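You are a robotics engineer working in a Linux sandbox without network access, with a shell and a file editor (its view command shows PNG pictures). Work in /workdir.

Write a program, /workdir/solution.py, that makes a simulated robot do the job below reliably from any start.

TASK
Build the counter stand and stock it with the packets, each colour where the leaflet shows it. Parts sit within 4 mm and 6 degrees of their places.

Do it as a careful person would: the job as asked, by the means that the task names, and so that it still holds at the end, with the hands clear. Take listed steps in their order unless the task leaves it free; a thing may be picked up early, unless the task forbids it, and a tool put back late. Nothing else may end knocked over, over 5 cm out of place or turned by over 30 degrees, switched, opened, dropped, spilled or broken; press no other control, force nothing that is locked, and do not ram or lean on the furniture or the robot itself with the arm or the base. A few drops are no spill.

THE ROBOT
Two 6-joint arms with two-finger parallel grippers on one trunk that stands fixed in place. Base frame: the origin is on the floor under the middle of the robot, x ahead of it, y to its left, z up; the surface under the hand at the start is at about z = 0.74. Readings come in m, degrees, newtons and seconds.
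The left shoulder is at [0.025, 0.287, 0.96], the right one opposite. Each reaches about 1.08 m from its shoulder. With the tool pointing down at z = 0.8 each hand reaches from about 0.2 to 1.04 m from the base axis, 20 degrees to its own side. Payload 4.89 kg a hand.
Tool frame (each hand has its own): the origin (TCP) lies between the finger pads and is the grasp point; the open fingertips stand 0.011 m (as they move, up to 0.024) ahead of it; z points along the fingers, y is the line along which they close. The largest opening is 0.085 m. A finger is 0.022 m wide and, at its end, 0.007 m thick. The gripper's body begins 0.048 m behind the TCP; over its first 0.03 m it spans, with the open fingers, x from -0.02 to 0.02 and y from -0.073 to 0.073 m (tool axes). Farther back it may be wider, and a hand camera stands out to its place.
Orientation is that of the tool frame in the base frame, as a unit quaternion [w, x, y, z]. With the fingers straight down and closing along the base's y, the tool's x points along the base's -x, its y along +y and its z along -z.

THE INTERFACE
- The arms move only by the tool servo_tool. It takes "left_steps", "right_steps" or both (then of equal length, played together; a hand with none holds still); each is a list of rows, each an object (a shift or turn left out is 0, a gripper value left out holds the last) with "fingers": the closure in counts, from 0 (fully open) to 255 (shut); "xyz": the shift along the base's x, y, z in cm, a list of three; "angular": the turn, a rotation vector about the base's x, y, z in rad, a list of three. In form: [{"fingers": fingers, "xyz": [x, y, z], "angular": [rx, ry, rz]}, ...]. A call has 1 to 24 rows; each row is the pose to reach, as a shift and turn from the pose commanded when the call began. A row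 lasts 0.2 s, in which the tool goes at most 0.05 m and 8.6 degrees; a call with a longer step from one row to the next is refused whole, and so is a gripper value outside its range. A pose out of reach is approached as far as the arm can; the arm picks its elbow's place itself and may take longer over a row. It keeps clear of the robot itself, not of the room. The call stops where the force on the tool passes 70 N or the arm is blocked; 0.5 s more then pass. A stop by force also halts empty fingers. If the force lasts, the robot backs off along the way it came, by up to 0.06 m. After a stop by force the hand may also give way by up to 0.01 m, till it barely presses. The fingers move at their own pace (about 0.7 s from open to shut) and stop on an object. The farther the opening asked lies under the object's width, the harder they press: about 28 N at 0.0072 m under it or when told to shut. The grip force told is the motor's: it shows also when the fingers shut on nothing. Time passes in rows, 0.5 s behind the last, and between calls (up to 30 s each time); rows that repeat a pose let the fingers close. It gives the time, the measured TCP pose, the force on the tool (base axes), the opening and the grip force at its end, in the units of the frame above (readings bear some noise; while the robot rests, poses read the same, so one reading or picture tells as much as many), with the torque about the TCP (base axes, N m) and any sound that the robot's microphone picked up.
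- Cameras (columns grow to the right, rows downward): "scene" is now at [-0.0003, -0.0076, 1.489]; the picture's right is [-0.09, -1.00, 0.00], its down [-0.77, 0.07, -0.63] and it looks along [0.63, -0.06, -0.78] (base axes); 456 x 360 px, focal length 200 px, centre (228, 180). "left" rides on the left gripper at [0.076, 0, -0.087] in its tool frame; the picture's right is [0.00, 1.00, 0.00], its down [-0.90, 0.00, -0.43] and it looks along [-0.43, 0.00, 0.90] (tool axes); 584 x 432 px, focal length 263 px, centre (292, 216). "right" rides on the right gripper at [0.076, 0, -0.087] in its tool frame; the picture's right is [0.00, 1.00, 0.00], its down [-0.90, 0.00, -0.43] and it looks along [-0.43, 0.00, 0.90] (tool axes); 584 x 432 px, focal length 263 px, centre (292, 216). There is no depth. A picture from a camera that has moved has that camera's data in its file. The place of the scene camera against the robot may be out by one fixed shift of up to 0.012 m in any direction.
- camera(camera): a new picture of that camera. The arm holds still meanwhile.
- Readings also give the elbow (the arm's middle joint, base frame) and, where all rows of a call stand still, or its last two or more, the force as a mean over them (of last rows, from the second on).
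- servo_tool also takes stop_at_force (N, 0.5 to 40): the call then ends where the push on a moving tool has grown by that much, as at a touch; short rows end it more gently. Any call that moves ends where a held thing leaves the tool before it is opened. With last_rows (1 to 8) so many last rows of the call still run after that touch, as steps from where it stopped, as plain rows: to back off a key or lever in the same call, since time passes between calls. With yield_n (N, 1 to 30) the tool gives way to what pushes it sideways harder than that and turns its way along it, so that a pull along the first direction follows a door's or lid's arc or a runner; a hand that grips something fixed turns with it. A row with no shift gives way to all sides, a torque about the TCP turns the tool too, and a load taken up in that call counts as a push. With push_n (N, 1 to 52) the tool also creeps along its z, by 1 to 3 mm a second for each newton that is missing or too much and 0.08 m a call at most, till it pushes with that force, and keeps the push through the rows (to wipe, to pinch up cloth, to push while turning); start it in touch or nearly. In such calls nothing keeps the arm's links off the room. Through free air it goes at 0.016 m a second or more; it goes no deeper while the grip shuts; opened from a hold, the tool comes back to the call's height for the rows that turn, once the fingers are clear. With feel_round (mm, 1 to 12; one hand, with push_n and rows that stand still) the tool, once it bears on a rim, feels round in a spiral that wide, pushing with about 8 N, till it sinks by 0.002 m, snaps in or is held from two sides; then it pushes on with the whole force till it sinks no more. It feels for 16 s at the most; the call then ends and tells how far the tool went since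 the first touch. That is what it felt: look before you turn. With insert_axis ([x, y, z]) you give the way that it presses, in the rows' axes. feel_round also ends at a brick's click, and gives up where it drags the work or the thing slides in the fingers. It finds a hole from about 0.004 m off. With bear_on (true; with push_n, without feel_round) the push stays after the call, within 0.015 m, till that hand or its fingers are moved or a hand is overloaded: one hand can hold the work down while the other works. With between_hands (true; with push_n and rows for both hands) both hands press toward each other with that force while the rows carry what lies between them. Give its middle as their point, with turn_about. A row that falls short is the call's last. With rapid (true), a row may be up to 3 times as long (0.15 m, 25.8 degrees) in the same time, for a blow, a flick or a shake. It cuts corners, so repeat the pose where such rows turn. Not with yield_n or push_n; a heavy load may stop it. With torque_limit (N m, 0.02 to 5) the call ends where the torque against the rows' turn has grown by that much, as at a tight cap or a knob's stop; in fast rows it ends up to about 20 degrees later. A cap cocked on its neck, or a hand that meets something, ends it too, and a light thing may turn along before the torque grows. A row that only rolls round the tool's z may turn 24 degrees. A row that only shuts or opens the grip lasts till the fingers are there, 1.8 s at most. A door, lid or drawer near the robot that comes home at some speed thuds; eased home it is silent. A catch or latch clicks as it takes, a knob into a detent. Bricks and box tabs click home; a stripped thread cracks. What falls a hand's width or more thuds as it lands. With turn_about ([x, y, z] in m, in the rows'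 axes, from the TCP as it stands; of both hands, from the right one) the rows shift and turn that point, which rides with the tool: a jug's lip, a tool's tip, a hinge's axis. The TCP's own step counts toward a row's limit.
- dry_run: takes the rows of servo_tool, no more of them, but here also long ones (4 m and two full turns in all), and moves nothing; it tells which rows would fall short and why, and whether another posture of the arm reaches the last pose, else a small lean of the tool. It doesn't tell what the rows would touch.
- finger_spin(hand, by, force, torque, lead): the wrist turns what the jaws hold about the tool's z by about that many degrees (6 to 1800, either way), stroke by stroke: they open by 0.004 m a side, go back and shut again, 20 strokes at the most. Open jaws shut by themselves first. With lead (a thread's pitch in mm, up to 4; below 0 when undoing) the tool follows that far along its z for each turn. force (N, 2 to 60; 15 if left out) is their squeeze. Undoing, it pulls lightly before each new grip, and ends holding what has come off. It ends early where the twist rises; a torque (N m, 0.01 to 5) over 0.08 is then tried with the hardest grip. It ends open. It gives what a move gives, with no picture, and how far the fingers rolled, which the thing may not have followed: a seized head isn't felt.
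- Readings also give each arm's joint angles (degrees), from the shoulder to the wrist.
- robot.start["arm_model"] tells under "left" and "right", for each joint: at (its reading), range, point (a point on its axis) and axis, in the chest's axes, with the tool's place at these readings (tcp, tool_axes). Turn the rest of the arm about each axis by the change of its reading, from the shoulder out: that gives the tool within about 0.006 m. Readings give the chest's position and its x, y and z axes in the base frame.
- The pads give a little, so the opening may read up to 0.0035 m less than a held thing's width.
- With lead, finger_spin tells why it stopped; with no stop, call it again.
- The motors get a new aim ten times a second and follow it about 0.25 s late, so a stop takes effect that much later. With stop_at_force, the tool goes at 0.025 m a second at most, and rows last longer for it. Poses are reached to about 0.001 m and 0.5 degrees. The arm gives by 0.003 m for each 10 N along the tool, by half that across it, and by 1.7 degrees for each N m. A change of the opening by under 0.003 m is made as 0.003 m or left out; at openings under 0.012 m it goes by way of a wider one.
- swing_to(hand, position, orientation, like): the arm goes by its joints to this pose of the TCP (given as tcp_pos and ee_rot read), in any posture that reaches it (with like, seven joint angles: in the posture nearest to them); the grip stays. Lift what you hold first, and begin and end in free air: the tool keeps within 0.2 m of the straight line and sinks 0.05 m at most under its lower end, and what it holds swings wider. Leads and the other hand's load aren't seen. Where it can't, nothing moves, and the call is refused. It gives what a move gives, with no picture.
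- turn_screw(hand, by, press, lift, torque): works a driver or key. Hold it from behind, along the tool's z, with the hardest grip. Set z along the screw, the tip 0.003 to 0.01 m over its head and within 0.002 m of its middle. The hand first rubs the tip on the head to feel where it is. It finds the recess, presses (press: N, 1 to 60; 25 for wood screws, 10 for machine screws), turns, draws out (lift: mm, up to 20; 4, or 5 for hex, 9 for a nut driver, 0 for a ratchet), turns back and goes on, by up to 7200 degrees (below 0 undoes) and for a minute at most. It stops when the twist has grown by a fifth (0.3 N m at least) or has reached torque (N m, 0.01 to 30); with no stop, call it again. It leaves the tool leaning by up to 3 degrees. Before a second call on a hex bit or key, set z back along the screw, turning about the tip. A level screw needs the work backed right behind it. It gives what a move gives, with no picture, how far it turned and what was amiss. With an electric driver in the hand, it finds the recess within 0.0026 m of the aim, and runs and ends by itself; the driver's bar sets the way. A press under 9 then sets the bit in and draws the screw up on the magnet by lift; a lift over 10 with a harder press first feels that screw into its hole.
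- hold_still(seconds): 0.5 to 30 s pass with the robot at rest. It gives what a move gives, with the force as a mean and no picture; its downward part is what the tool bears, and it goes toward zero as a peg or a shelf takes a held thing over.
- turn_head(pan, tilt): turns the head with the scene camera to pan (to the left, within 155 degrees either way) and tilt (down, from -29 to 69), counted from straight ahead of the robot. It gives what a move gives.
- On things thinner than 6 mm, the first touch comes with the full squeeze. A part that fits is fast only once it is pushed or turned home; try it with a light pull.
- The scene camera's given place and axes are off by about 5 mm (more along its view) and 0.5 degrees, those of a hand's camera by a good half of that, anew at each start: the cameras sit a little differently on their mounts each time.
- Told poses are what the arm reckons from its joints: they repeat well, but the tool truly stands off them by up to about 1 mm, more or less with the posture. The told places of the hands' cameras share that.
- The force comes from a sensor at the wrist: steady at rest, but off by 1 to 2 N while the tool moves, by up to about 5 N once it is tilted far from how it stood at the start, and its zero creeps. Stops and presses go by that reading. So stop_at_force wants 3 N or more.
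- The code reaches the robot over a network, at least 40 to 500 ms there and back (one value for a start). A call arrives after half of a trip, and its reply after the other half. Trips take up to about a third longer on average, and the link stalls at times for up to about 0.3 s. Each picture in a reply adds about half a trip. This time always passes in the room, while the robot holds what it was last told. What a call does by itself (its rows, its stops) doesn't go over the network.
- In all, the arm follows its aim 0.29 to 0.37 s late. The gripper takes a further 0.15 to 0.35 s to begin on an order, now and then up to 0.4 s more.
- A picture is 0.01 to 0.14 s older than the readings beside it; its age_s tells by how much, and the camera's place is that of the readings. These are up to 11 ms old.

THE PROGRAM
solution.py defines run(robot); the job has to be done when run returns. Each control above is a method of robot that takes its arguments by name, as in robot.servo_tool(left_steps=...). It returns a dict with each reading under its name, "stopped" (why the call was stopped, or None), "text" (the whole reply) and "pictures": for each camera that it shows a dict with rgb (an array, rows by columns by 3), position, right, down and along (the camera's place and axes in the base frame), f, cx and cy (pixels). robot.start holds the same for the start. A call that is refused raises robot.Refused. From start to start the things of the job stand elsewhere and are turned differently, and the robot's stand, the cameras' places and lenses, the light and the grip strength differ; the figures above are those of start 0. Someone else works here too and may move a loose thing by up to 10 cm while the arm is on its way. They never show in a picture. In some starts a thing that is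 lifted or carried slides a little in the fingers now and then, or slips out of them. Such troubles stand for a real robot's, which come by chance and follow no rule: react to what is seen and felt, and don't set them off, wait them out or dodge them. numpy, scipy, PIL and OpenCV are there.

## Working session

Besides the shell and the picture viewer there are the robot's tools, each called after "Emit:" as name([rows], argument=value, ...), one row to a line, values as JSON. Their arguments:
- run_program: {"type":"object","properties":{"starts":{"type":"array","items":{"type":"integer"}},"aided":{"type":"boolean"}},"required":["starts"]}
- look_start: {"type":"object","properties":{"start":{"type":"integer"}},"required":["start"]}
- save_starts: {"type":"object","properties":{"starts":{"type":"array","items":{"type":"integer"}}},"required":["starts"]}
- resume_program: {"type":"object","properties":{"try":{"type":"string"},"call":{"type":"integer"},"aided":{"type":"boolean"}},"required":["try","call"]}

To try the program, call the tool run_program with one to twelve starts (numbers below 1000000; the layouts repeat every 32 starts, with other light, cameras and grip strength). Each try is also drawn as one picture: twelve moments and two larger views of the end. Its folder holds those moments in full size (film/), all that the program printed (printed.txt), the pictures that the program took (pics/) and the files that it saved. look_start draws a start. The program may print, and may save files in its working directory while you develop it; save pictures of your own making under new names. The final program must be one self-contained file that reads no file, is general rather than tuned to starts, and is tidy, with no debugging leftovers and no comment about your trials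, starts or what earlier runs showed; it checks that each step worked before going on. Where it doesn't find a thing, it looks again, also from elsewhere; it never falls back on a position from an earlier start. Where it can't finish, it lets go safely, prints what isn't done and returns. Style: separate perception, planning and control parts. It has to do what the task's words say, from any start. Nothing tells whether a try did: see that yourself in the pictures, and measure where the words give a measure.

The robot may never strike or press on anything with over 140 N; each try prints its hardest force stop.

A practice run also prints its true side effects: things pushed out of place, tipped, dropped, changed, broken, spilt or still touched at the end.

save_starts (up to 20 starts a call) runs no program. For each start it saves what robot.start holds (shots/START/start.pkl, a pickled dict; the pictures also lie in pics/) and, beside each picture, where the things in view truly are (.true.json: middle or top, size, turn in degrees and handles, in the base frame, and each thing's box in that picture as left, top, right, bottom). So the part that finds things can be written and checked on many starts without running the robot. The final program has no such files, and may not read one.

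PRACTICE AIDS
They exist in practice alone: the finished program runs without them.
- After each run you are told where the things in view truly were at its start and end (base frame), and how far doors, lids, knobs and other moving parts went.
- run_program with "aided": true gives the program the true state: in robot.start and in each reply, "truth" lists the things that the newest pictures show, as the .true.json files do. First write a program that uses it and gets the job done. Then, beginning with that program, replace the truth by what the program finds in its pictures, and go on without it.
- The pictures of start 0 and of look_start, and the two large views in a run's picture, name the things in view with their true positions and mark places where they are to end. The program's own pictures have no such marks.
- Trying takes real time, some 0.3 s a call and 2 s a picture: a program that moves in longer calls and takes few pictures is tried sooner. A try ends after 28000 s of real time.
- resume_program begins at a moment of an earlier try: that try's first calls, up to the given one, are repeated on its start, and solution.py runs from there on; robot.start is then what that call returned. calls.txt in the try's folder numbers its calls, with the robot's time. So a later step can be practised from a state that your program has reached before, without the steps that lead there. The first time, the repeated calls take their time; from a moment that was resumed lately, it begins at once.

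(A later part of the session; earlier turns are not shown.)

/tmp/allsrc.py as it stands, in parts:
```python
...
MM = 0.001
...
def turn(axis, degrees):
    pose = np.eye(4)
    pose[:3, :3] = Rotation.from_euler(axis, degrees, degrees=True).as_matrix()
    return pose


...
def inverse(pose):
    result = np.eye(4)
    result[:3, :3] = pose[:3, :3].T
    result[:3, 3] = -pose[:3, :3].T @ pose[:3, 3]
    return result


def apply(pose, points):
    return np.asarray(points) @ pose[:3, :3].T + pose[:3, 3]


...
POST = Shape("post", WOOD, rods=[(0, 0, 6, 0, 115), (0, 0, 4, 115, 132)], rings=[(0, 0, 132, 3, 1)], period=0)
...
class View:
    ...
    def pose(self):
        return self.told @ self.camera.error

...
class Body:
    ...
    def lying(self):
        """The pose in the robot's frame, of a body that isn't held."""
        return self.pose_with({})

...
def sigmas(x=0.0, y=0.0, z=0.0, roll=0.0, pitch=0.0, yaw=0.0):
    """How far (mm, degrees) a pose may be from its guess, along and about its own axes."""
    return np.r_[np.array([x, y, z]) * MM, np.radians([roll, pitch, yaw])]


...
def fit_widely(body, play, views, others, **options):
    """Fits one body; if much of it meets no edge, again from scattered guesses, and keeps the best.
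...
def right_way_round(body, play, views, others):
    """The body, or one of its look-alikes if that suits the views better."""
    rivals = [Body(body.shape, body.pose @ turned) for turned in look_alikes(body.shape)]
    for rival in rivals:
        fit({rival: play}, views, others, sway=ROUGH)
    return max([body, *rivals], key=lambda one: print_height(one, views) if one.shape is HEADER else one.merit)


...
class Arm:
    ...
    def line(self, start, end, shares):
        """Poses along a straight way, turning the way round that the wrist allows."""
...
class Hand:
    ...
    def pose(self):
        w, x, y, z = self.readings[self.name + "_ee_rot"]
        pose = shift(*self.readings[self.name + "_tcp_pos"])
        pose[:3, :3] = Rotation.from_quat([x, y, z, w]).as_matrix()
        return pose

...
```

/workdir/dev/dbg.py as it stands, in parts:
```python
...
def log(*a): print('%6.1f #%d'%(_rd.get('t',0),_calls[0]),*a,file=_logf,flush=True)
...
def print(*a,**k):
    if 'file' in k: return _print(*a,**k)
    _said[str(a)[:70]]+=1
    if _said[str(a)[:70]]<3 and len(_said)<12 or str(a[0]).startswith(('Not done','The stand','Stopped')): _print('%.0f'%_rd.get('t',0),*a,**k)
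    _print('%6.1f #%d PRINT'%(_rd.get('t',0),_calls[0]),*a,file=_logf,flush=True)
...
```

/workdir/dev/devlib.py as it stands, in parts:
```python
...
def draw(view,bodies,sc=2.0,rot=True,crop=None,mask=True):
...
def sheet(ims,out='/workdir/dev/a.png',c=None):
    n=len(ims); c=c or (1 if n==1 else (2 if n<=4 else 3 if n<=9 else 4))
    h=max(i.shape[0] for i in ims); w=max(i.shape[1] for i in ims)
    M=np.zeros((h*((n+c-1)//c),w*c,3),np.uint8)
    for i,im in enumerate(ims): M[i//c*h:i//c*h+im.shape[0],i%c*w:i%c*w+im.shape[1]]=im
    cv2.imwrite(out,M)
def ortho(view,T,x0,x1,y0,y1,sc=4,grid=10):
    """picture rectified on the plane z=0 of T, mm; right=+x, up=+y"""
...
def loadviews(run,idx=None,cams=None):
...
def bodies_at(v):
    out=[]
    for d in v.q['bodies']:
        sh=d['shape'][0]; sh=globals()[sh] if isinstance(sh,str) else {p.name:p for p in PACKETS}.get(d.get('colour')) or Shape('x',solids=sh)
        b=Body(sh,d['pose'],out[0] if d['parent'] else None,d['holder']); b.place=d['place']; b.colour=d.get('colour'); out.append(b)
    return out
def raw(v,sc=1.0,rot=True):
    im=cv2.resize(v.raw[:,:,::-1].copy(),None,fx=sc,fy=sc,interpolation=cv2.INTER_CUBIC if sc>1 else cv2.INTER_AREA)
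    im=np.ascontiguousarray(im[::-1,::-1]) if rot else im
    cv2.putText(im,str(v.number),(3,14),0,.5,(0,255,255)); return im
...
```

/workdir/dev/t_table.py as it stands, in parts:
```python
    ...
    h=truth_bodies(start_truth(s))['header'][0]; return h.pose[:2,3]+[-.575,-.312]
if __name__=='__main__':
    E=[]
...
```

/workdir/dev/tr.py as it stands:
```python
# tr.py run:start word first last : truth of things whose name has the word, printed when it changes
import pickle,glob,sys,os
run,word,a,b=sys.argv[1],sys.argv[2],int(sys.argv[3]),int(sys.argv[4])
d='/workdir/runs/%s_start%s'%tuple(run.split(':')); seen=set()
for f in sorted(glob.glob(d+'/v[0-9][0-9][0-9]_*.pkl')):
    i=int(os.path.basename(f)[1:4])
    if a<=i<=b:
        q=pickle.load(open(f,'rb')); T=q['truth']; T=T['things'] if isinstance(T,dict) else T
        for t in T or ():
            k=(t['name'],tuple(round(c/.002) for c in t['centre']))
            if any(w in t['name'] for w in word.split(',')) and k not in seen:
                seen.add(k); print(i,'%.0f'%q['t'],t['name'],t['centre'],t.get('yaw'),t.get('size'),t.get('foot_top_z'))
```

Emit:
run_program(starts=[104,105,106,107,108,109], aided=true)

```text
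start 104: the program ran to its end; ended at 1615 s after 730 calls; force stops 0; side effects: none; picture: runs/025_start104/film.png
truly, at the start (base frame, m): stand base middle [0.805, 0.049, 0.761], turned -90.0 degrees; stepped side middle [0.76, 0.487, 0.791], turned -90.0 degrees; pocket shelf middle [0.82, 0.363, 0.751], turned 0.0 degrees; sign post middle [0.91, 0.487, 0.81], turned -90.0 degrees; stepped side middle [0.76, 0.447, 0.791], turned -90.0 degrees; pocket shelf middle [0.842, 0.256, 0.751], turned 2.0 degrees; sign post middle [0.91, 0.447, 0.81], turned -90.0 degrees; header sign middle [0.955, -0.265, 0.774], turned -90.0 degrees; shop packet middle [0.509, -0.215, 0.749], turned -142.0 degrees; shop packet middle [0.879, -0.179, 0.753], turned -90.0 degrees; shop packet middle [0.712, -0.283, 0.753], turned -97.0 degrees; shop packet middle [0.797, -0.349, 0.753], turned -95.0 degrees; shop packet middle [0.675, -0.429, 0.75], turned -178.0 degrees; shop packet middle [0.797, -0.264, 0.753], turned -85.0 degrees; shop packet middle [0.879, -0.349, 0.753], turned -95.0 degrees; shop packet middle [0.797, -0.179, 0.753], turned -90.0 degrees
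truly, at the end (base frame, m): stand base middle [0.805, 0.048, 0.761], turned -90.0 degrees; stepped side middle [0.827, 0.165, 0.79], turned -90.0 degrees; pocket shelf middle [0.867, 0.048, 0.831], turned -89.0 degrees; sign post middle [0.924, 0.133, 0.82], turned 15.0 degrees; stepped side middle [0.828, -0.069, 0.79], turned -90.0 degrees; pocket shelf middle [0.789, 0.047, 0.796], turned 91.0 degrees; sign post middle [0.924, -0.037, 0.82], turned 15.0 degrees; header sign middle [0.955, -0.261, 0.774], turned -90.0 degrees; shop packet middle [0.509, -0.215, 0.749], turned -142.0 degrees; shop packet middle [0.879, -0.177, 0.753], turned -90.0 degrees; shop packet middle [0.712, -0.282, 0.753], turned -97.0 degrees; shop packet middle [0.797, -0.347, 0.753], turned -95.0 degrees; shop packet middle [0.675, -0.429, 0.75], turned -178.0 degrees; shop packet middle [0.797, -0.262, 0.753], turned -85.0 degrees; shop packet middle [0.879, -0.347, 0.753], turned -95.0 degrees; shop packet middle [0.797, -0.177, 0.753], turned -90.0 degrees
345 right post: the post slipped out of the left hand
579 left post: the post slipped out of the left hand
859 header: the right hand fell short by 4 mm
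953 header: the right hand fell short by 4 mm
1157 header: no grip brings the header to its place
1310 header: no grip brings the header to its place
1615 Not done: header, packets

start 105: the program ran to its end; ended at 774 s after 379 calls; force stops 0; side effects: none; picture: runs/025_start105/film.png
truly, at the start (base frame, m): stand base middle [0.768, -0.215, 0.761], turned -94.0 degrees; stepped side middle [0.71, 0.237, 0.791], turned -90.0 degrees; pocket shelf middle [0.77, 0.113, 0.751], turned 0.0 degrees; sign post middle [0.86, 0.237, 0.81], turned -90.0 degrees; stepped side middle [0.71, 0.197, 0.791], turned -90.0 degrees; pocket shelf middle [0.77, 0.01, 0.751], turned 0.0 degrees; sign post middle [0.86, 0.197, 0.81], turned -90.0 degrees; header sign middle [0.905, -0.515, 0.774], turned -90.0 degrees; shop packet middle [0.665, -0.599, 0.753], turned -95.0 degrees; shop packet middle [0.829, -0.429, 0.753], turned -90.0 degrees; shop packet middle [0.665, -0.485, 0.753], turned 5.0 degrees; shop packet middle [0.747, -0.599, 0.753], turned -95.0 degrees; shop packet middle [0.553, -0.458, 0.749], turned 163.0 degrees; shop packet middle [0.751, -0.525, 0.753], turned -1.0 degrees; shop packet middle [0.829, -0.599, 0.753], turned -95.0 degrees; shop packet middle [0.747, -0.429, 0.753], turned -90.0 degrees
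truly, at the end (base frame, m): stand base middle [0.768, -0.215, 0.761], turned -94.0 degrees; stepped side middle [0.799, -0.1, 0.79], turned -94.0 degrees; pocket shelf middle [0.83, -0.22, 0.831], turned 86.0 degrees; sign post middle [0.893, -0.139, 0.82], turned 11.0 degrees; stepped side middle [0.782, -0.333, 0.79], turned -94.0 degrees; pocket shelf middle [0.752, -0.214, 0.796], turned -94.0 degrees; sign post middle [0.882, -0.308, 0.82], turned 131.0 degrees; header sign middle [0.889, -0.224, 0.899], turned -94.0 degrees; shop packet middle [0.665, -0.599, 0.753], turned -95.0 degrees; shop packet middle [0.829, -0.429, 0.753], turned -90.0 degrees; shop packet middle [0.665, -0.485, 0.753], turned 5.0 degrees; shop packet middle [0.747, -0.599, 0.753], turned -95.0 degrees; shop packet middle [0.553, -0.458, 0.749], turned 163.0 degrees; shop packet middle [0.751, -0.525, 0.753], turned -1.0 degrees; shop packet middle [0.829, -0.599, 0.753], turned -95.0 degrees; shop packet middle [0.747, -0.429, 0.753], turned -90.0 degrees
344 right post: the post slipped out of the right hand
555 left post: the post slipped out of the left hand
774 Stopped: enough.
774 Not done: packets

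start 106: the program ran to its end; ended at 1655 s after 841 calls; force stops 0; side effects: none; picture: runs/025_start106/film.png
truly, at the start (base frame, m): stand base middle [0.605, -0.065, 0.761], turned -90.0 degrees; stepped side middle [0.588, 0.391, 0.791], turned -90.0 degrees; pocket shelf middle [0.649, 0.268, 0.751], turned 0.0 degrees; sign post middle [0.738, 0.392, 0.81], turned -90.0 degrees; stepped side middle [0.589, 0.351, 0.791], turned -90.0 degrees; pocket shelf middle [0.649, 0.165, 0.751], turned 0.0 degrees; sign post middle [0.739, 0.352, 0.81], turned -90.0 degrees; header sign middle [0.755, -0.365, 0.774], turned -90.0 degrees; shop packet middle [0.414, -0.424, 0.749], turned -34.0 degrees; shop packet middle [0.677, -0.266, 0.753], turned 176.0 degrees; shop packet middle [0.515, -0.365, 0.753], turned -85.0 degrees; shop packet middle [0.597, -0.449, 0.753], turned -95.0 degrees; shop packet middle [0.403, -0.313, 0.749], turned 119.0 degrees; shop packet middle [0.597, -0.364, 0.753], turned -85.0 degrees; shop packet middle [0.679, -0.449, 0.753], turned -95.0 degrees; shop packet middle [0.597, -0.279, 0.753], turned -90.0 degrees
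truly, at the end (base frame, m): stand base middle [0.605, -0.065, 0.761], turned -90.0 degrees; stepped side middle [0.628, 0.052, 0.79], turned -90.0 degrees; pocket shelf middle [0.667, -0.065, 0.831], turned -90.0 degrees; sign post middle [0.723, 0.022, 0.821], turned -137.0 degrees; stepped side middle [0.629, -0.182, 0.79], turned -90.0 degrees; pocket shelf middle [0.589, -0.065, 0.796], turned -90.0 degrees; sign post middle [0.724, -0.15, 0.82], turned -72.0 degrees; header sign middle [0.719, -0.059, 0.908], turned 89.0 degrees; shop packet middle [0.414, -0.424, 0.749], turned -34.0 degrees; shop packet middle [0.675, -0.265, 0.753], turned 175.0 degrees; shop packet middle [0.515, -0.365, 0.753], turned -85.0 degrees; shop packet middle [0.597, -0.449, 0.753], turned -95.0 degrees; shop packet middle [0.403, -0.313, 0.749], turned 119.0 degrees; shop packet middle [0.597, -0.364, 0.753], turned -85.0 degrees; shop packet middle [0.661, -0.451, 0.753], turned -91.0 degrees; shop packet middle [0.597, -0.279, 0.753], turned -90.0 degrees
321 right post: the post slipped out of the left hand
485 left post: the post slipped out of the left hand
675 header: it did not go home
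730 header: it did not go home
820 header: it missed its seat
1116 header: it missed its seat
1283 header: the header slipped out of the right hand
1523 header: it does not sit right
1655 Not done: header, packets

start 107: the program ran to its end; ended at 1864 s after 804 calls; force stops 0; side effects: none; picture: runs/025_start107/film.png
truly, at the start (base frame, m): stand base middle [0.655, -0.215, 0.761], turned -90.0 degrees; stepped side middle [0.621, 0.226, 0.791], turned -91.0 degrees; pocket shelf middle [0.66, 0.116, 0.751], turned 173.0 degrees; sign post middle [0.77, 0.222, 0.81], turned -91.0 degrees; stepped side middle [0.62, 0.186, 0.791], turned -91.0 degrees; pocket shelf middle [0.675, -0.002, 0.751], turned -1.0 degrees; sign post middle [0.769, 0.182, 0.81], turned -91.0 degrees; header sign middle [0.805, -0.515, 0.774], turned -90.0 degrees; shop packet middle [0.55, -0.418, 0.753], turned 96.0 degrees; shop packet middle [0.729, -0.429, 0.753], turned -90.0 degrees; shop packet middle [0.555, -0.604, 0.753], turned -137.0 degrees; shop packet middle [0.647, -0.599, 0.753], turned -95.0 degrees; shop packet middle [0.423, -0.497, 0.749], turned -169.0 degrees; shop packet middle [0.647, -0.514, 0.753], turned -85.0 degrees; shop packet middle [0.729, -0.599, 0.753], turned -95.0 degrees; shop packet middle [0.647, -0.429, 0.753], turned -90.0 degrees
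truly, at the end (base frame, m): stand base middle [0.655, -0.215, 0.761], turned -90.0 degrees; stepped side middle [0.678, -0.098, 0.79], turned -90.0 degrees; pocket shelf middle [0.716, -0.215, 0.831], turned 90.0 degrees; sign post middle [0.775, -0.13, 0.82], turned 43.0 degrees; stepped side middle [0.678, -0.332, 0.79], turned -90.0 degrees; pocket shelf middle [0.639, -0.216, 0.796], turned -90.0 degrees; sign post middle [0.775, -0.3, 0.82], turned -14.0 degrees; header sign middle [0.784, -0.519, 0.759], turned -91.0 degrees; shop packet middle [0.55, -0.418, 0.753], turned 96.0 degrees; shop packet middle [0.723, -0.428, 0.753], turned -92.0 degrees; shop packet middle [0.555, -0.604, 0.753], turned -137.0 degrees; shop packet middle [0.647, -0.599, 0.753], turned -95.0 degrees; shop packet middle [0.423, -0.497, 0.749], turned -169.0 degrees; shop packet middle [0.647, -0.514, 0.753], turned -85.0 degrees; shop packet middle [0.716, -0.605, 0.753], turned -78.0 degrees; shop packet middle [0.647, -0.429, 0.753], turned -90.0 degrees
234 lower shelf: the shelf slipped out of the right hand
309 lower shelf: the shelf is not where it was
544 right post: the post slipped out of the right hand
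701 left post: the post slipped out of the left hand
1033 header: it did not go home
1075 header: it did not go home
1207 header: the header slipped out of the right hand
1292 header: the header slipped out of the right hand
1459 header: no grip brings the header to its place
1595 header: no grip brings the header to its place
1864 Not done: header, packets

start 108: the program ran to its end; ended at 1284 s after 653 calls; force stops 0; side effects: none; picture: runs/025_start108/film.png
truly, at the start (base frame, m): stand base middle [0.758, -0.059, 0.761], turned -92.0 degrees; stepped side middle [0.733, 0.392, 0.791], turned -91.0 degrees; pocket shelf middle [0.791, 0.267, 0.751], turned -1.0 degrees; sign post middle [0.883, 0.39, 0.81], turned -91.0 degrees; stepped side middle [0.732, 0.352, 0.791], turned -91.0 degrees; pocket shelf middle [0.789, 0.164, 0.751], turned -1.0 degrees; sign post middle [0.882, 0.35, 0.81], turned -91.0 degrees; header sign middle [0.905, -0.365, 0.774], turned -90.0 degrees; shop packet middle [0.5, -0.436, 0.749], turned -156.0 degrees; shop packet middle [0.829, -0.28, 0.753], turned -90.0 degrees; shop packet middle [0.665, -0.365, 0.753], turned -85.0 degrees; shop packet middle [0.747, -0.45, 0.753], turned -95.0 degrees; shop packet middle [0.665, -0.28, 0.753], turned -90.0 degrees; shop packet middle [0.747, -0.365, 0.753], turned -85.0 degrees; shop packet middle [0.747, -0.28, 0.753], turned -90.0 degrees; shop packet middle [0.829, -0.365, 0.753], turned -85.0 degrees
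truly, at the end (base frame, m): stand base middle [0.758, -0.059, 0.761], turned -92.0 degrees; stepped side middle [0.784, 0.057, 0.79], turned -91.0 degrees; pocket shelf middle [0.821, -0.061, 0.831], turned -91.0 degrees; sign post middle [0.883, 0.39, 0.81], turned -91.0 degrees; stepped side middle [0.779, -0.177, 0.79], turned -91.0 degrees; pocket shelf middle [0.742, -0.059, 0.797], turned 89.0 degrees; sign post middle [0.838, 0.015, 0.76], turned -38.0 degrees; header sign middle [0.905, -0.365, 0.774], turned -90.0 degrees; shop packet middle [0.5, -0.436, 0.749], turned -156.0 degrees; shop packet middle [0.829, -0.28, 0.753], turned -90.0 degrees; shop packet middle [0.665, -0.365, 0.753], turned -85.0 degrees; shop packet middle [0.747, -0.45, 0.753], turned -95.0 degrees; shop packet middle [0.665, -0.28, 0.753], turned -90.0 degrees; shop packet middle [0.747, -0.365, 0.753], turned -85.0 degrees; shop packet middle [0.829, -0.45, 0.753], turned -95.0 degrees; shop packet middle [0.747, -0.28, 0.753], turned -90.0 degrees
291 right post: the post slipped out of the left hand
644 right post: the post was not found
720 lower shelf: the post was not found
793 lower shelf: the post was not found
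1284 Not done: lower shelf, upper shelf, right post, left post, header, packets

start 109: the program ran to its end; ended at 667 s after 344 calls; force stops 0; side effects: none; picture: runs/025_start109/film.png
truly, at the start (base frame, m): stand base middle [0.662, -0.12, 0.761], turned -92.0 degrees; stepped side middle [0.61, 0.337, 0.791], turned -90.0 degrees; pocket shelf middle [0.67, 0.213, 0.751], turned 0.0 degrees; sign post middle [0.76, 0.337, 0.81], turned -90.0 degrees; stepped side middle [0.61, 0.297, 0.791], turned -90.0 degrees; pocket shelf middle [0.67, 0.11, 0.751], turned 0.0 degrees; sign post middle [0.76, 0.297, 0.81], turned -90.0 degrees; header sign middle [0.805, -0.415, 0.774], turned -90.0 degrees; shop packet middle [0.439, -0.333, 0.749], turned -64.0 degrees; shop packet middle [0.729, -0.316, 0.753], turned 114.0 degrees; shop packet middle [0.479, -0.526, 0.749], turned -4.0 degrees; shop packet middle [0.647, -0.499, 0.753], turned -95.0 degrees; shop packet middle [0.565, -0.329, 0.753], turned -90.0 degrees; shop packet middle [0.647, -0.414, 0.753], turned -85.0 degrees; shop packet middle [0.729, -0.499, 0.753], turned -95.0 degrees; shop packet middle [0.647, -0.329, 0.753], turned -90.0 degrees
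truly, at the end (base frame, m): stand base middle [0.662, -0.12, 0.761], turned -92.0 degrees; stepped side middle [0.69, -0.004, 0.79], turned -92.0 degrees; pocket shelf middle [0.725, -0.122, 0.831], turned -92.0 degrees; sign post middle [0.785, -0.039, 0.82], turned -138.0 degrees; stepped side middle [0.682, -0.237, 0.79], turned -92.0 degrees; pocket shelf middle [0.647, -0.119, 0.796], turned 88.0 degrees; sign post middle [0.779, -0.209, 0.82], turned -137.0 degrees; header sign middle [0.783, -0.124, 0.899], turned -92.0 degrees; shop packet middle [0.439, -0.333, 0.749], turned -64.0 degrees; shop packet middle [0.729, -0.316, 0.753], turned 114.0 degrees; shop packet middle [0.647, -0.499, 0.753], turned -95.0 degrees; shop packet middle [0.565, -0.329, 0.753], turned -90.0 degrees; shop packet middle [0.647, -0.414, 0.753], turned -85.0 degrees; shop packet middle [0.729, -0.499, 0.753], turned -95.0 degrees; shop packet middle [0.647, -0.329, 0.753], turned -90.0 degrees; shop packet middle [0.729, -0.414, 0.753], turned -85.0 degrees
305 right post: the post slipped out of the left hand
511 left post: the post slipped out of the left hand
666 Stopped: enough.
666 Not done: packets
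```

```bash
cd /workdir/dev; f=/workdir/runs/025_start106/log.txt; n=$(grep -n "FILL header" $f | head -1 | cut -d: -f1); sed -n "$n,+62p" $f | grep -v "  view\|shelf  \|side  " | cut -c1-200
```

```text
 596.7 #292 FILL header
 596.7 #292 GRIP_SERVES header
 596.7 #292 FETCH header
 596.7 #292 EXAMINE header
 596.7 #292 PARK left
 602.0 #293   L 18 f None  (439.1 560.0 1039.9 yaw 0.2 lean 0.3) d [-0.9  0.  -0.1] F [-0.2 -0.6  0.2] w 22.4 g 0.1
 607.0 #294   R 18 f 0  (699.0 -380.3 895.8 yaw 15.1 lean 21.2) d [-0.32 -0.32  0.72] F [0.6 1.  0.5] w 85.3 g 0.1
 610.4 #296   R 9 f 0  (705.3 -336.3 894.8 yaw -29.9 lean 21.1) d [ 0.21 -0.18 -0.28] F [1.3 0.3 0.3] w 85.3 g 0.0
 610.4 #297    wide [111, 112] 0.0s header  (756.1 -364.9 743.3 yaw -0.0 lean 0.1) by [ 0.64  0.12 -0.44 -0.03 -0.12 -0.22] seen 175 m 0.94
 610.4 #297    fit [111, 112] 0.0s
 610.4 #297        header  (756.0 -364.9 743.7 yaw 0.0 lean 0.0) by [-0.06 -0.03 -0.03 -0.01 -0.02  0.05] seen 176 m 0.94
 610.4 #297 TAKE 
 615.5 #298   R 20 f 147  (756.0 -364.8 844.9 yaw 90.0 lean 0.3) d [ 0.02  0.1  -0.7 ] F [0.  0.6 1.1] w 36.7 g 0.0
 615.5 #299    fit [113] 0.0s
 615.5 #299        header  (755.4 -364.8 743.7 yaw 0.0 lean 0.0) by [-0.62  0.1   0.    0.   -0.01 -0.01] seen 83 m 0.95
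 617.0 #300   R 2 f None  (755.8 -364.9 846.0 yaw 89.9 lean 0.4) d [ 0.46 -0.09  0.4 ] F [-0.3  0.5  1. ] w 36.7 g 0.0
 620.2 #301   R 12 f None {'stop_at_force': 5} (755.1 -364.8 791.5 yaw 89.9 lean 0.4) d [-0.27  0.01  0.18] F [0.2 0.8 1.7] M [-0.12, 0.03, 0.01] w 36.7 g 0.0
 621.8 #302   R 1 f 255  (755.1 -365.0 791.6 yaw 89.8 lean 0.2) d [-0.27 -0.19  0.28] F [0.1 0.7 1.6] w 14.0 g 38.0
 623.9 #303   R 6 f None  (755.0 -365.1 831.2 yaw 89.8 lean 0.2) d [-0.37 -0.29 -0.12] F [ 0.  -0.3 -0.5] w 14.0 g 37.0
 623.9 #303 LINE_UP  
 623.9 #304    wide [114] 0.0s header right (-0.0 -0.0 49.4 yaw 90.0 lean 0.7) by [ 0.03  0.   -1.71 -0.72  0.04 -0.05] seen 25 m 0.96
 623.9 #304    fit [114] 0.1s
 623.9 #304        header right (0.0 -0.0 49.7 yaw 90.1 lean 0.9) by [ 0.01  0.   -0.36 -0.22  0.01 -0.02] seen 25 m 0.96
 623.9 #304        base  (605.4 -65.0 740.0 yaw 0.2 lean 0.2) by [ 0.59  0.59 -0.11 -0.01 -0.01  0.02] seen 85 m 0.62
 623.9 #304        post  (119.7 84.7 10.9 yaw -30.0 lean 0.2) by [0. 0. 0. 0. 0. 0.] seen 0 m 0.00
 623.9 #304 WITHDRAW right
 623.9 #304 GOAL_FOR 
 623.9 #304 CAN_SET 
 623.9 #304 HALTING_HEIGHT  
 628.8 #305   R 16 f None  (724.7 -65.1 984.1 yaw 90.3 lean 0.7) d [ 0.06 -0.07 -0.13] F [0.  0.5 0.1] w 14.0 g 38.2
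 630.1 #306   R 2 f None  (724.6 -65.1 984.1 yaw 90.3 lean 0.7) d [-0.04 -0.07 -0.13] F [-0.1  0.6  0. ] w 14.0 g 38.0
 634.8 #307   L 19 f 0  (533.9 -64.7 1035.7 yaw -0.1 lean 48.4) d [-0.31 -0.36 -0.2 ] F [0.1 0.  0.8] w 85.3 g 0.0
 634.8 #309    wide [115, 116] 0.0s header right (-0.2 -0.1 49.0 yaw 89.9 lean 0.2) by [ 0.06  0.17  0.7   0.8  -0.06  0.07] seen 130 m 0.90
 634.8 #309    fit [115, 116] 0.5s
 634.8 #309        header right (-0.3 -0.4 47.7 yaw 90.0 lean 0.4) by [ 0.31  0.07  1.32  0.01 -0.32 -0.1 ] seen 128 m 0.88
 634.8 #309        base  (605.4 -64.8 740.1 yaw 0.1 lean 0.1) by [-0.01  0.17  0.08  0.09  0.01 -0.04] seen 260 m 0.99
 634.8 #309        post  (119.7 84.7 10.9 yaw -30.0 lean 0.2) by [-0.01  0.03  0.03 -0.18  0.13 -0.  ] seen 44 m 0.86
 634.8 #309 GOAL_FOR 
 634.8 #309 CAN_SET 
 638.4 #310   R 9 f None  (725.2 -64.7 942.6 yaw 89.9 lean 0.5) d [0.02 0.17 0.32] F [0.5 0.8 0.2] w 14.0 g 37.8
 638.4 #312    wide [117, 118] 0.0s header right (-0.1 -0.2 48.9 yaw 90.0 lean 0.2) by [ 0.17 -0.18 -1.24 -0.02 -0.13  0.05] seen 147 m 0.92
 638.4 #312    fit [117, 118] 0.5s
 638.4 #312        header right (-0.4 -0.6 48.0 yaw 90.1 lean 0.6) by [ 0.4   0.32  0.93 -0.06 -0.39 -0.11] seen 146 m 0.92
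 638.4 #312        base  (605.0 -64.5 740.0 yaw 0.1 lean 0.1) by [-0.36  0.35 -0.14 -0.04  0.04  0.  ] seen 237 m 0.98
 638.4 #312        post  (119.7 84.7 11.0 yaw -30.0 lean 0.5) by [ 0.01  0.04  0.06 -0.29  0.27  0.  ] seen 45 m 0.89
 638.4 #312 GOAL_FOR 
 638.4 #312 CAN_SET 
 640.6 #313   R 2 f None  (725.2 -64.8 942.2 yaw 89.8 lean 1.0) d [-0.21 -0.31 -0.17] F [0.4 0.  0.6] w 14.0 g 37.5
 640.6 #313 SET_IN  
 643.4 #314   R 17 f None {'stop_at_force': 4} (725.9 -64.4 932.9 yaw 89.8 lean 0.9) d [ 0.49  0.09 18.53] F [-0.1  0.3  0.3] M [-0.06, -0.02, 0.0] w 14.0 g 38.1 stopped in row 10 (right hand): the fo
 644.5 #315   R 2 f None  (723.7 -64.7 936.5 yaw 89.9 lean 0.5) d [-0.81 -0.21  0.6 ] F [ 0.1  0.2 -0.5] w 14.0 g 37.7
 646.5 #316   R 14 f None {'stop_at_force': 4} (724.2 -64.5 934.0 yaw 89.9 lean 0.2) d [-0.31 -0.01 19.63] F [0.7 0.3 1.4] M [-0.18, 0.09, 0.0] w 14.0 g 37.9 stopped in row 7 (right hand): the force o
 647.7 #317   R 2 f None  (726.1 -65.2 936.6 yaw 89.9 lean 0.9) d [ 0.69  0.19 -0.4 ] F [ 0.5  0.2 -0.4] w 14.0 g 37.9
 649.9 #318   R 15 f None {'stop_at_force': 4} (725.6 -65.1 933.9 yaw 89.8 lean 0.8) d [ 0.19  0.29 19.53] F [0.7 0.4 0.6] M [-0.11, 0.1, -0.01] w 14.0 g 37.6 stopped in row 8 (right hand): the force 
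 651.1 #319   R 2 f None  (725.7 -64.0 936.5 yaw 89.8 lean 0.7) d [ 0.29 -0.41 -0.4 ] F [0.5 0.4 0.2] w 14.0 g 37.4
```

```bash
cd /workdir/dev; python3 -c "
exec(open('/workdir/dev/devlib.py').read())
import re
ims=[]
for s in (106,107):
    L=open('/workdir/runs/025_start%d/log.txt'%s).read(); L=L[L.index('FILL header'):]
    m=re.search(r'wide \[(\d+), (\d+)\] \S+ header (left|right)',L); idx=[int(m[1]),int(m[2])]
    V,_=loadviews('025:%d'%s,idx)
    for i in idx: ims.append(raw(V[i],1.1))
sheet(ims,c=2)"
```

```text
(no output)
```

View /workdir/dev/a.png

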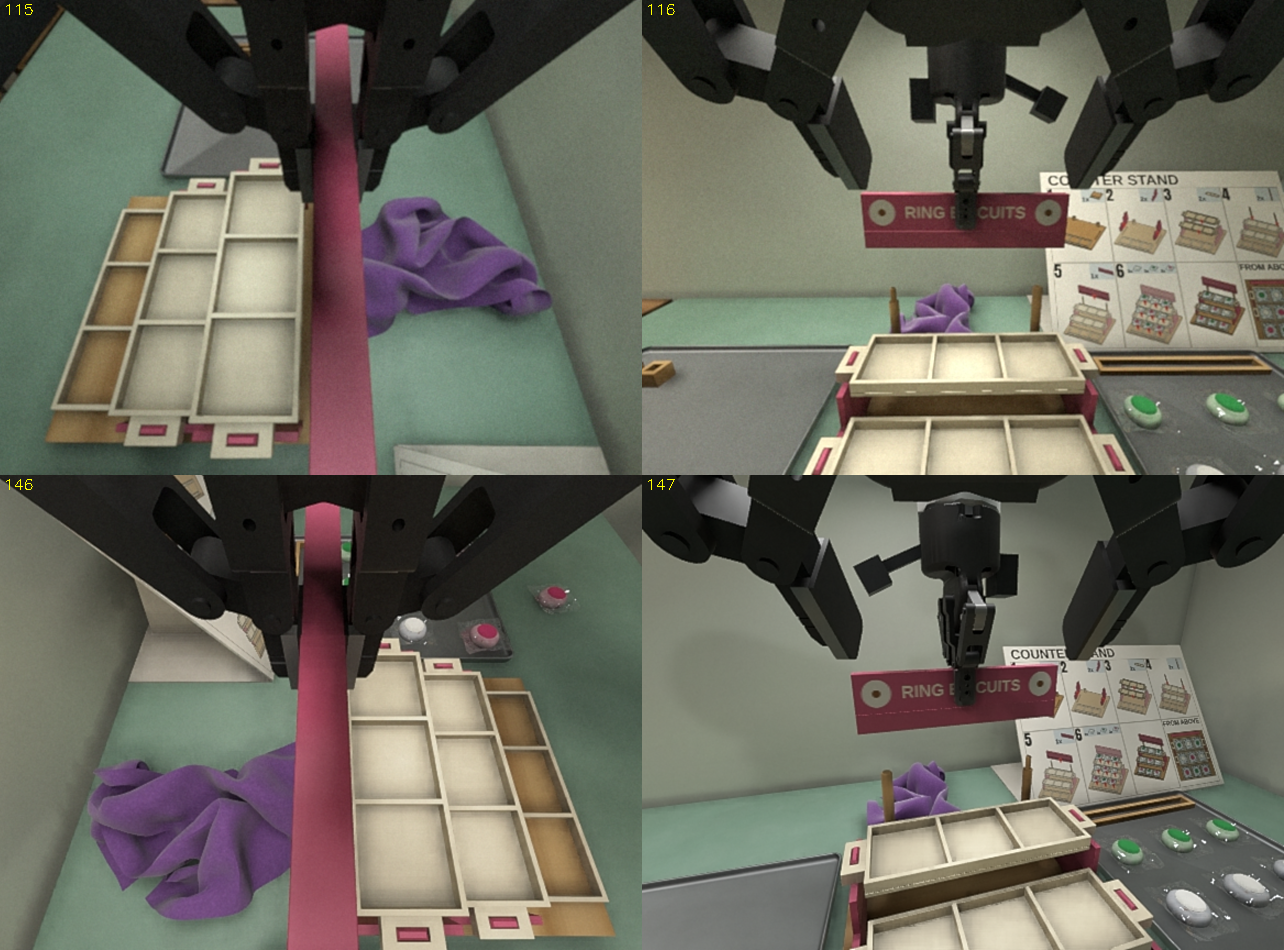

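```bash
cd /workdir/dev; python3 -c "
exec(open('/workdir/dev/devlib.py').read())
ims=[]
for s,idx in ((106,[116,118,121]),):
    V,_=loadviews('025:%d'%s,idx)
    for i in idx:
      B=bodies_at(V[i])
      for b in B:
        if b.shape is POST: ims.append(draw(V[i],[],5,crop=(apply(b.lying,[0,0,.125]),32),mask=False))
sheet(ims,c=4)"; f=/workdir/runs/025_start106/log.txt; grep -n "stopped in\|!!" $f | sed -n '8,30p' | cut -c1-190; python3 tr.py 025:106 post,header 100 125
```

```text
399: 320.6 #161   !! fill Setback('the post slipped out of the left hand')
525: 448.5 #216   L 23 f None {'stop_at_force': 4} (710.2 -150.1 860.5 yaw -0.1 lean 55.9) d [ 0.78 -0.27  2.72] F [ 0.6 -0.6  1.6] M [0.05, 0.06, 0.11] w 11.6 g 37.9 stopped in row 23 (left
571: 484.8 #236   !! line_up Setback('the post slipped out of the left hand')
572: 484.8 #236   !! fill Setback('the post slipped out of the left hand')
681: 589.6 #286   L 23 f None {'stop_at_force': 4} (734.8 38.3 830.6 yaw 59.8 lean 69.7) d [ 0.22 -0.02  3.45] F [-2.9 -0.9  0.3] M [-0.08, -0.2, 0.41] w 11.6 g 37.5 stopped in row 23 (left 
682: 591.7 #287   L 8 f None {'stop_at_force': 18} (735.2 38.4 830.2 yaw 60.4 lean 69.7) d [ 0.62  0.08 10.1 ] F [-2.6 -1.4  0.1] M [-0.16, -0.2, 0.41] w 11.6 g 37.9 stopped in row 7 (left h
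749: 643.4 #314   R 17 f None {'stop_at_force': 4} (725.9 -64.4 932.9 yaw 89.8 lean 0.9) d [ 0.49  0.09 18.53] F [-0.1  0.3  0.3] M [-0.06, -0.02, 0.0] w 14.0 g 38.1 stopped in row 10 (right
751: 646.5 #316   R 14 f None {'stop_at_force': 4} (724.2 -64.5 934.0 yaw 89.9 lean 0.2) d [-0.31 -0.01 19.63] F [0.7 0.3 1.4] M [-0.18, 0.09, 0.0] w 14.0 g 37.9 stopped in row 7 (right hand
753: 649.9 #318   R 15 f None {'stop_at_force': 4} (725.6 -65.1 933.9 yaw 89.8 lean 0.8) d [ 0.19  0.29 19.53] F [0.7 0.4 0.6] M [-0.11, 0.1, -0.01] w 14.0 g 37.6 stopped in row 8 (right han
755: 653.5 #320   R 15 f None {'stop_at_force': 4} (725.7 -63.7 932.4 yaw 89.8 lean 0.6) d [ 0.29 -0.11 18.03] F [ 0.3 -0.6  0.2] M [0.04, 0.04, -0.01] w 14.0 g 37.7 stopped in row 9 (right 
757: 657.0 #322   R 14 f None {'stop_at_force': 4} (725.8 -64.8 932.3 yaw 89.9 lean 0.7) d [-0.51 -0.31 17.93] F [0.4 0.4 0.5] M [-0.08, 0.05, 0.01] w 14.0 g 37.9 stopped in row 8 (right han
759: 660.4 #324   R 14 f None {'stop_at_force': 4} (724.9 -65.6 931.6 yaw 89.9 lean 0.6) d [ 0.39 -0.21 17.23] F [0.4 0.5 1. ] M [-0.09, 0.07, -0.01] w 14.0 g 37.8 stopped in row 8 (right ha
761: 664.1 #326   R 14 f None {'stop_at_force': 4} (723.8 -63.2 930.4 yaw 89.8 lean 0.5) d [-0.71  0.39 16.03] F [ 0.3  0.5 -0.2] M [-0.07, 0.05, 0.0] w 14.0 g 38.1 stopped in row 9 (right h
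763: 667.7 #328   R 14 f None {'stop_at_force': 4} (726.5 -65.4 931.0 yaw 90.0 lean 1.1) d [ 0.19 -0.01 16.63] F [-0.2  0.4  0.8] M [-0.11, -0.01, -0.01] w 14.0 g 37.8 stopped in row 9 (righ
765: 671.4 #330   R 14 f None {'stop_at_force': 4} (726.9 -63.7 930.2 yaw 89.9 lean 0.5) d [ 0.59 -0.11 15.83] F [ 0.3  0.1 -0.9] M [-0.04, 0.04, 0.0] w 14.0 g 38.0 stopped in row 9 (right h
766: 674.6 #331   R 17 f None {'stop_at_force': 18} (726.8 -62.8 925.0 yaw 89.9 lean 0.4) d [ 0.49  0.79 18.8 ] F [0.8 0.5 3.3] M [-0.03, 0.12, -0.01] w 14.0 g 37.9 stopped in row 13 (right 
767: 674.6 #331   !! set_in Setback('it did not go home')
768: 674.6 #331   !! fill Setback('it did not go home')
814: 698.0 #345   R 17 f None {'stop_at_force': 4} (726.6 -66.4 933.5 yaw 89.4 lean 5.9) d [ 0.07  0.08 19.33] F [0.  0.2 1.4] M [-0.09, 0.01, -0.01] w 14.0 g 38.2 stopped in row 10 (right h
816: 701.5 #347   R 15 f None {'stop_at_force': 4} (725.7 -66.7 932.4 yaw 89.4 lean 5.2) d [ 0.07 -0.22 18.23] F [0.3 0.3 0.5] M [-0.09, 0.06, 0.0] w 14.0 g 37.6 stopped in row 8 (right hand
818: 705.0 #349   R 14 f None {'stop_at_force': 4} (726.4 -67.3 932.4 yaw 89.8 lean 6.1) d [-0.13  0.08 18.23] F [0.  0.3 1. ] M [-0.15, 0.01, -0.02] w 14.0 g 37.8 stopped in row 8 (right ha
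820: 708.5 #351   R 14 f None {'stop_at_force': 4} (726.5 -65.6 931.7 yaw 89.4 lean 5.9) d [-0.03 -0.02 17.53] F [-0.5 -0.1  0.5] M [-0.02, -0.06, -0.02] w 14.0 g 38.0 stopped in row 8 (righ
822: 712.0 #353   R 14 f None {'stop_at_force': 4} (727.8 -67.0 931.1 yaw 89.4 lean 5.7) d [ 0.37 -0.52 16.93] F [0.1 0.2 1.2] M [-0.13, 0.01, -0.01] w 14.0 g 37.9 stopped in row 8 (right ha
100 544 sign post [0.744, 0.192, 0.75] -172.0 [0.012, 0.012, 0.133] [0.743, 0.757]
100 544 sign post [0.725, -0.15, 0.821] -75.0 [0.012, 0.012, 0.133] [0.754, 0.887]
100 544 header sign [0.755, -0.365, 0.774] -90.0 [0.22, 0.014, 0.06] [0.744, 0.804]
104 564 sign post [0.744, 0.193, 0.79] -171.0 [0.012, 0.012, 0.133] [0.782, 0.797]
105 577 sign post [0.725, 0.021, 0.95] -136.0 [0.012, 0.012, 0.133] [0.883, 1.016]
107 582 sign post [0.724, 0.02, 0.858] -136.0 [0.012, 0.012, 0.133] [0.792, 0.925]
109 597 sign post [0.724, 0.021, 0.82] -136.0 [0.012, 0.012, 0.133] [0.754, 0.887]
114 624 header sign [0.755, -0.365, 0.814] -90.0 [0.22, 0.014, 0.06] [0.784, 0.844]
115 635 header sign [0.725, -0.065, 0.967] -90.0 [0.22, 0.014, 0.06] [0.936, 0.998]
117 638 header sign [0.725, -0.065, 0.925] -90.0 [0.22, 0.014, 0.06] [0.895, 0.955]
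119 681 header sign [0.726, -0.063, 0.938] -90.0 [0.22, 0.014, 0.06] [0.897, 0.978]
120 690 header sign [0.726, -0.067, 0.965] -90.0 [0.22, 0.014, 0.06] [0.934, 0.996]
122 693 header sign [0.726, -0.065, 0.925] -90.0 [0.22, 0.014, 0.06] [0.895, 0.955]
124 737 header sign [0.727, -0.063, 0.948] -91.0 [0.22, 0.014, 0.06] [0.907, 0.989]
```

View /workdir/dev/a.png

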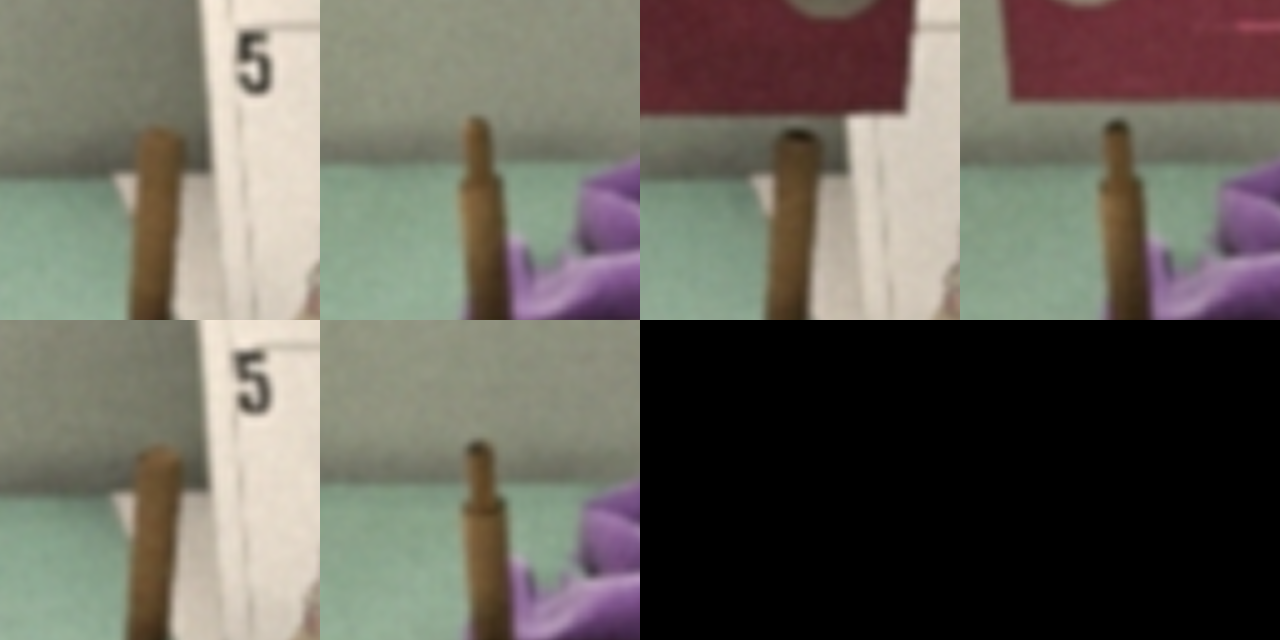

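```bash
cd /workdir/dev; cat > t_post.py <<'E'
exec(open('/workdir/dev/devlib.py').read())
import re
def cases():
    out=[]
    for d in sorted(glob.glob('/workdir/runs/0[23]*_start*')):
        if not os.path.exists(d+'/log.txt'): continue
        run=d.split('/')[-1].replace('_start',':'); L=open(d+'/log.txt').read()
        for m in re.finditer(r'EXAMINE post\n(?:(?!EXAMINE).)*?wide \[([\d, ]+)\] \S+ post  \(([^)]*)\) by \S*[^\n]* m ([\d.]+)',L,re.S):
            lean=float(m[2].split()[-1]); idx=eval('['+m[1]+']')
            if lean>30 and float(m[3])>.5 and len(idx)>1: out.append((run,idx,np.array(m[2].split()[:3],float)*MM))
    return out
def load(run,idx,at):
    V,_=loadviews(run,idx); views=[V[i] for i in idx]; B=bodies_at(views[0])
    P=[b for b in B if b.shape is POST]
    if not P: return None
    b=min(P,key=lambda b:np.linalg.norm(b.lying[:3,3]-at)); return views,b,[x for x in B if x is not b]
def strip(view,b,sc=2):
    eye=apply(inverse(b.pose),view.pose[:3,3]); T=b.pose@turn('z',np.degrees(np.arctan2(eye[1],eye[0])))@turn('y',-90)
    return ortho(view,T,-25,160,-14,14,sc,grid=1000)
if __name__=='__main__':
    ims=[]
    for k,c in enumerate(cases()):
        r=load(*c)
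        if r is None: continue
        views,b,others=r; fit_widely(b,sigmas(4,4,3,1.5,1.5,1.5),views,others); m0=b.matched
        b=right_way_round(b,sigmas(4,4,4,1,1,1),views,others)
        row=[strip(v,b) for v in views[:3]]; row+=[0*row[0]]*(3-len(row))
        for im in row:
            for x in (0,115,132): cv2.line(im,((x+25)*2,0),((x+25)*2,8),(0,255,255))
        cv2.putText(row[0],'%d %s %d %.2f'%(k,c[0],c[1][0],b.matched),(60,11),0,.4,(255,255,255)); ims+=row
    sheet(ims,c=3); print(len(ims)//3)
E
python3 t_post.py
```

```text
94
```

View /workdir/dev/a.png

```text
read_image /workdir/dev/a.png failed: ret.returncode=1, ret.stderr=b'convert: the picture is 1110x5264 pixels; each side may be at most 4096\n'
```

```bash
cd /workdir/dev; python3 - <<'E'
s=open('t_post.py').read()
s=s.replace("    return out\ndef load","    seen=set(); res=[]\n    for c in out:\n        k=(c[0],*np.round(c[2]/.15).astype(int))\n        if k not in seen: seen.add(k); res.append(c)\n    return res\ndef load")
open('t_post.py','w').write(s)
E
python3 t_post.py; python3 -c "
exec(open('/workdir/dev/t_post.py').read().split('if __name__')[0])
print([(c[0],c[1][0]) for c in cases()])"
```

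```text
28
[('020:75', 73), ('020:75', 81), ('020:75', 117), ('021:85', 98), ('021:96', 95), ('021:98', 85), ('021:99', 87), ('021:99', 120), ('021:99', 129), ('022:102', 98), ('025:104', 58), ('025:104', 74), ('025:104', 93), ('025:105', 61), ('025:105', 68), ('025:105', 77), ('025:105', 96), ('025:106', 65), ('025:106', 72), ('025:106', 93), ('025:107', 85), ('025:107', 111), ('025:107', 127), ('025:107', 131), ('025:109', 59), ('025:109', 66), ('025:109', 75), ('025:109', 96)]
```

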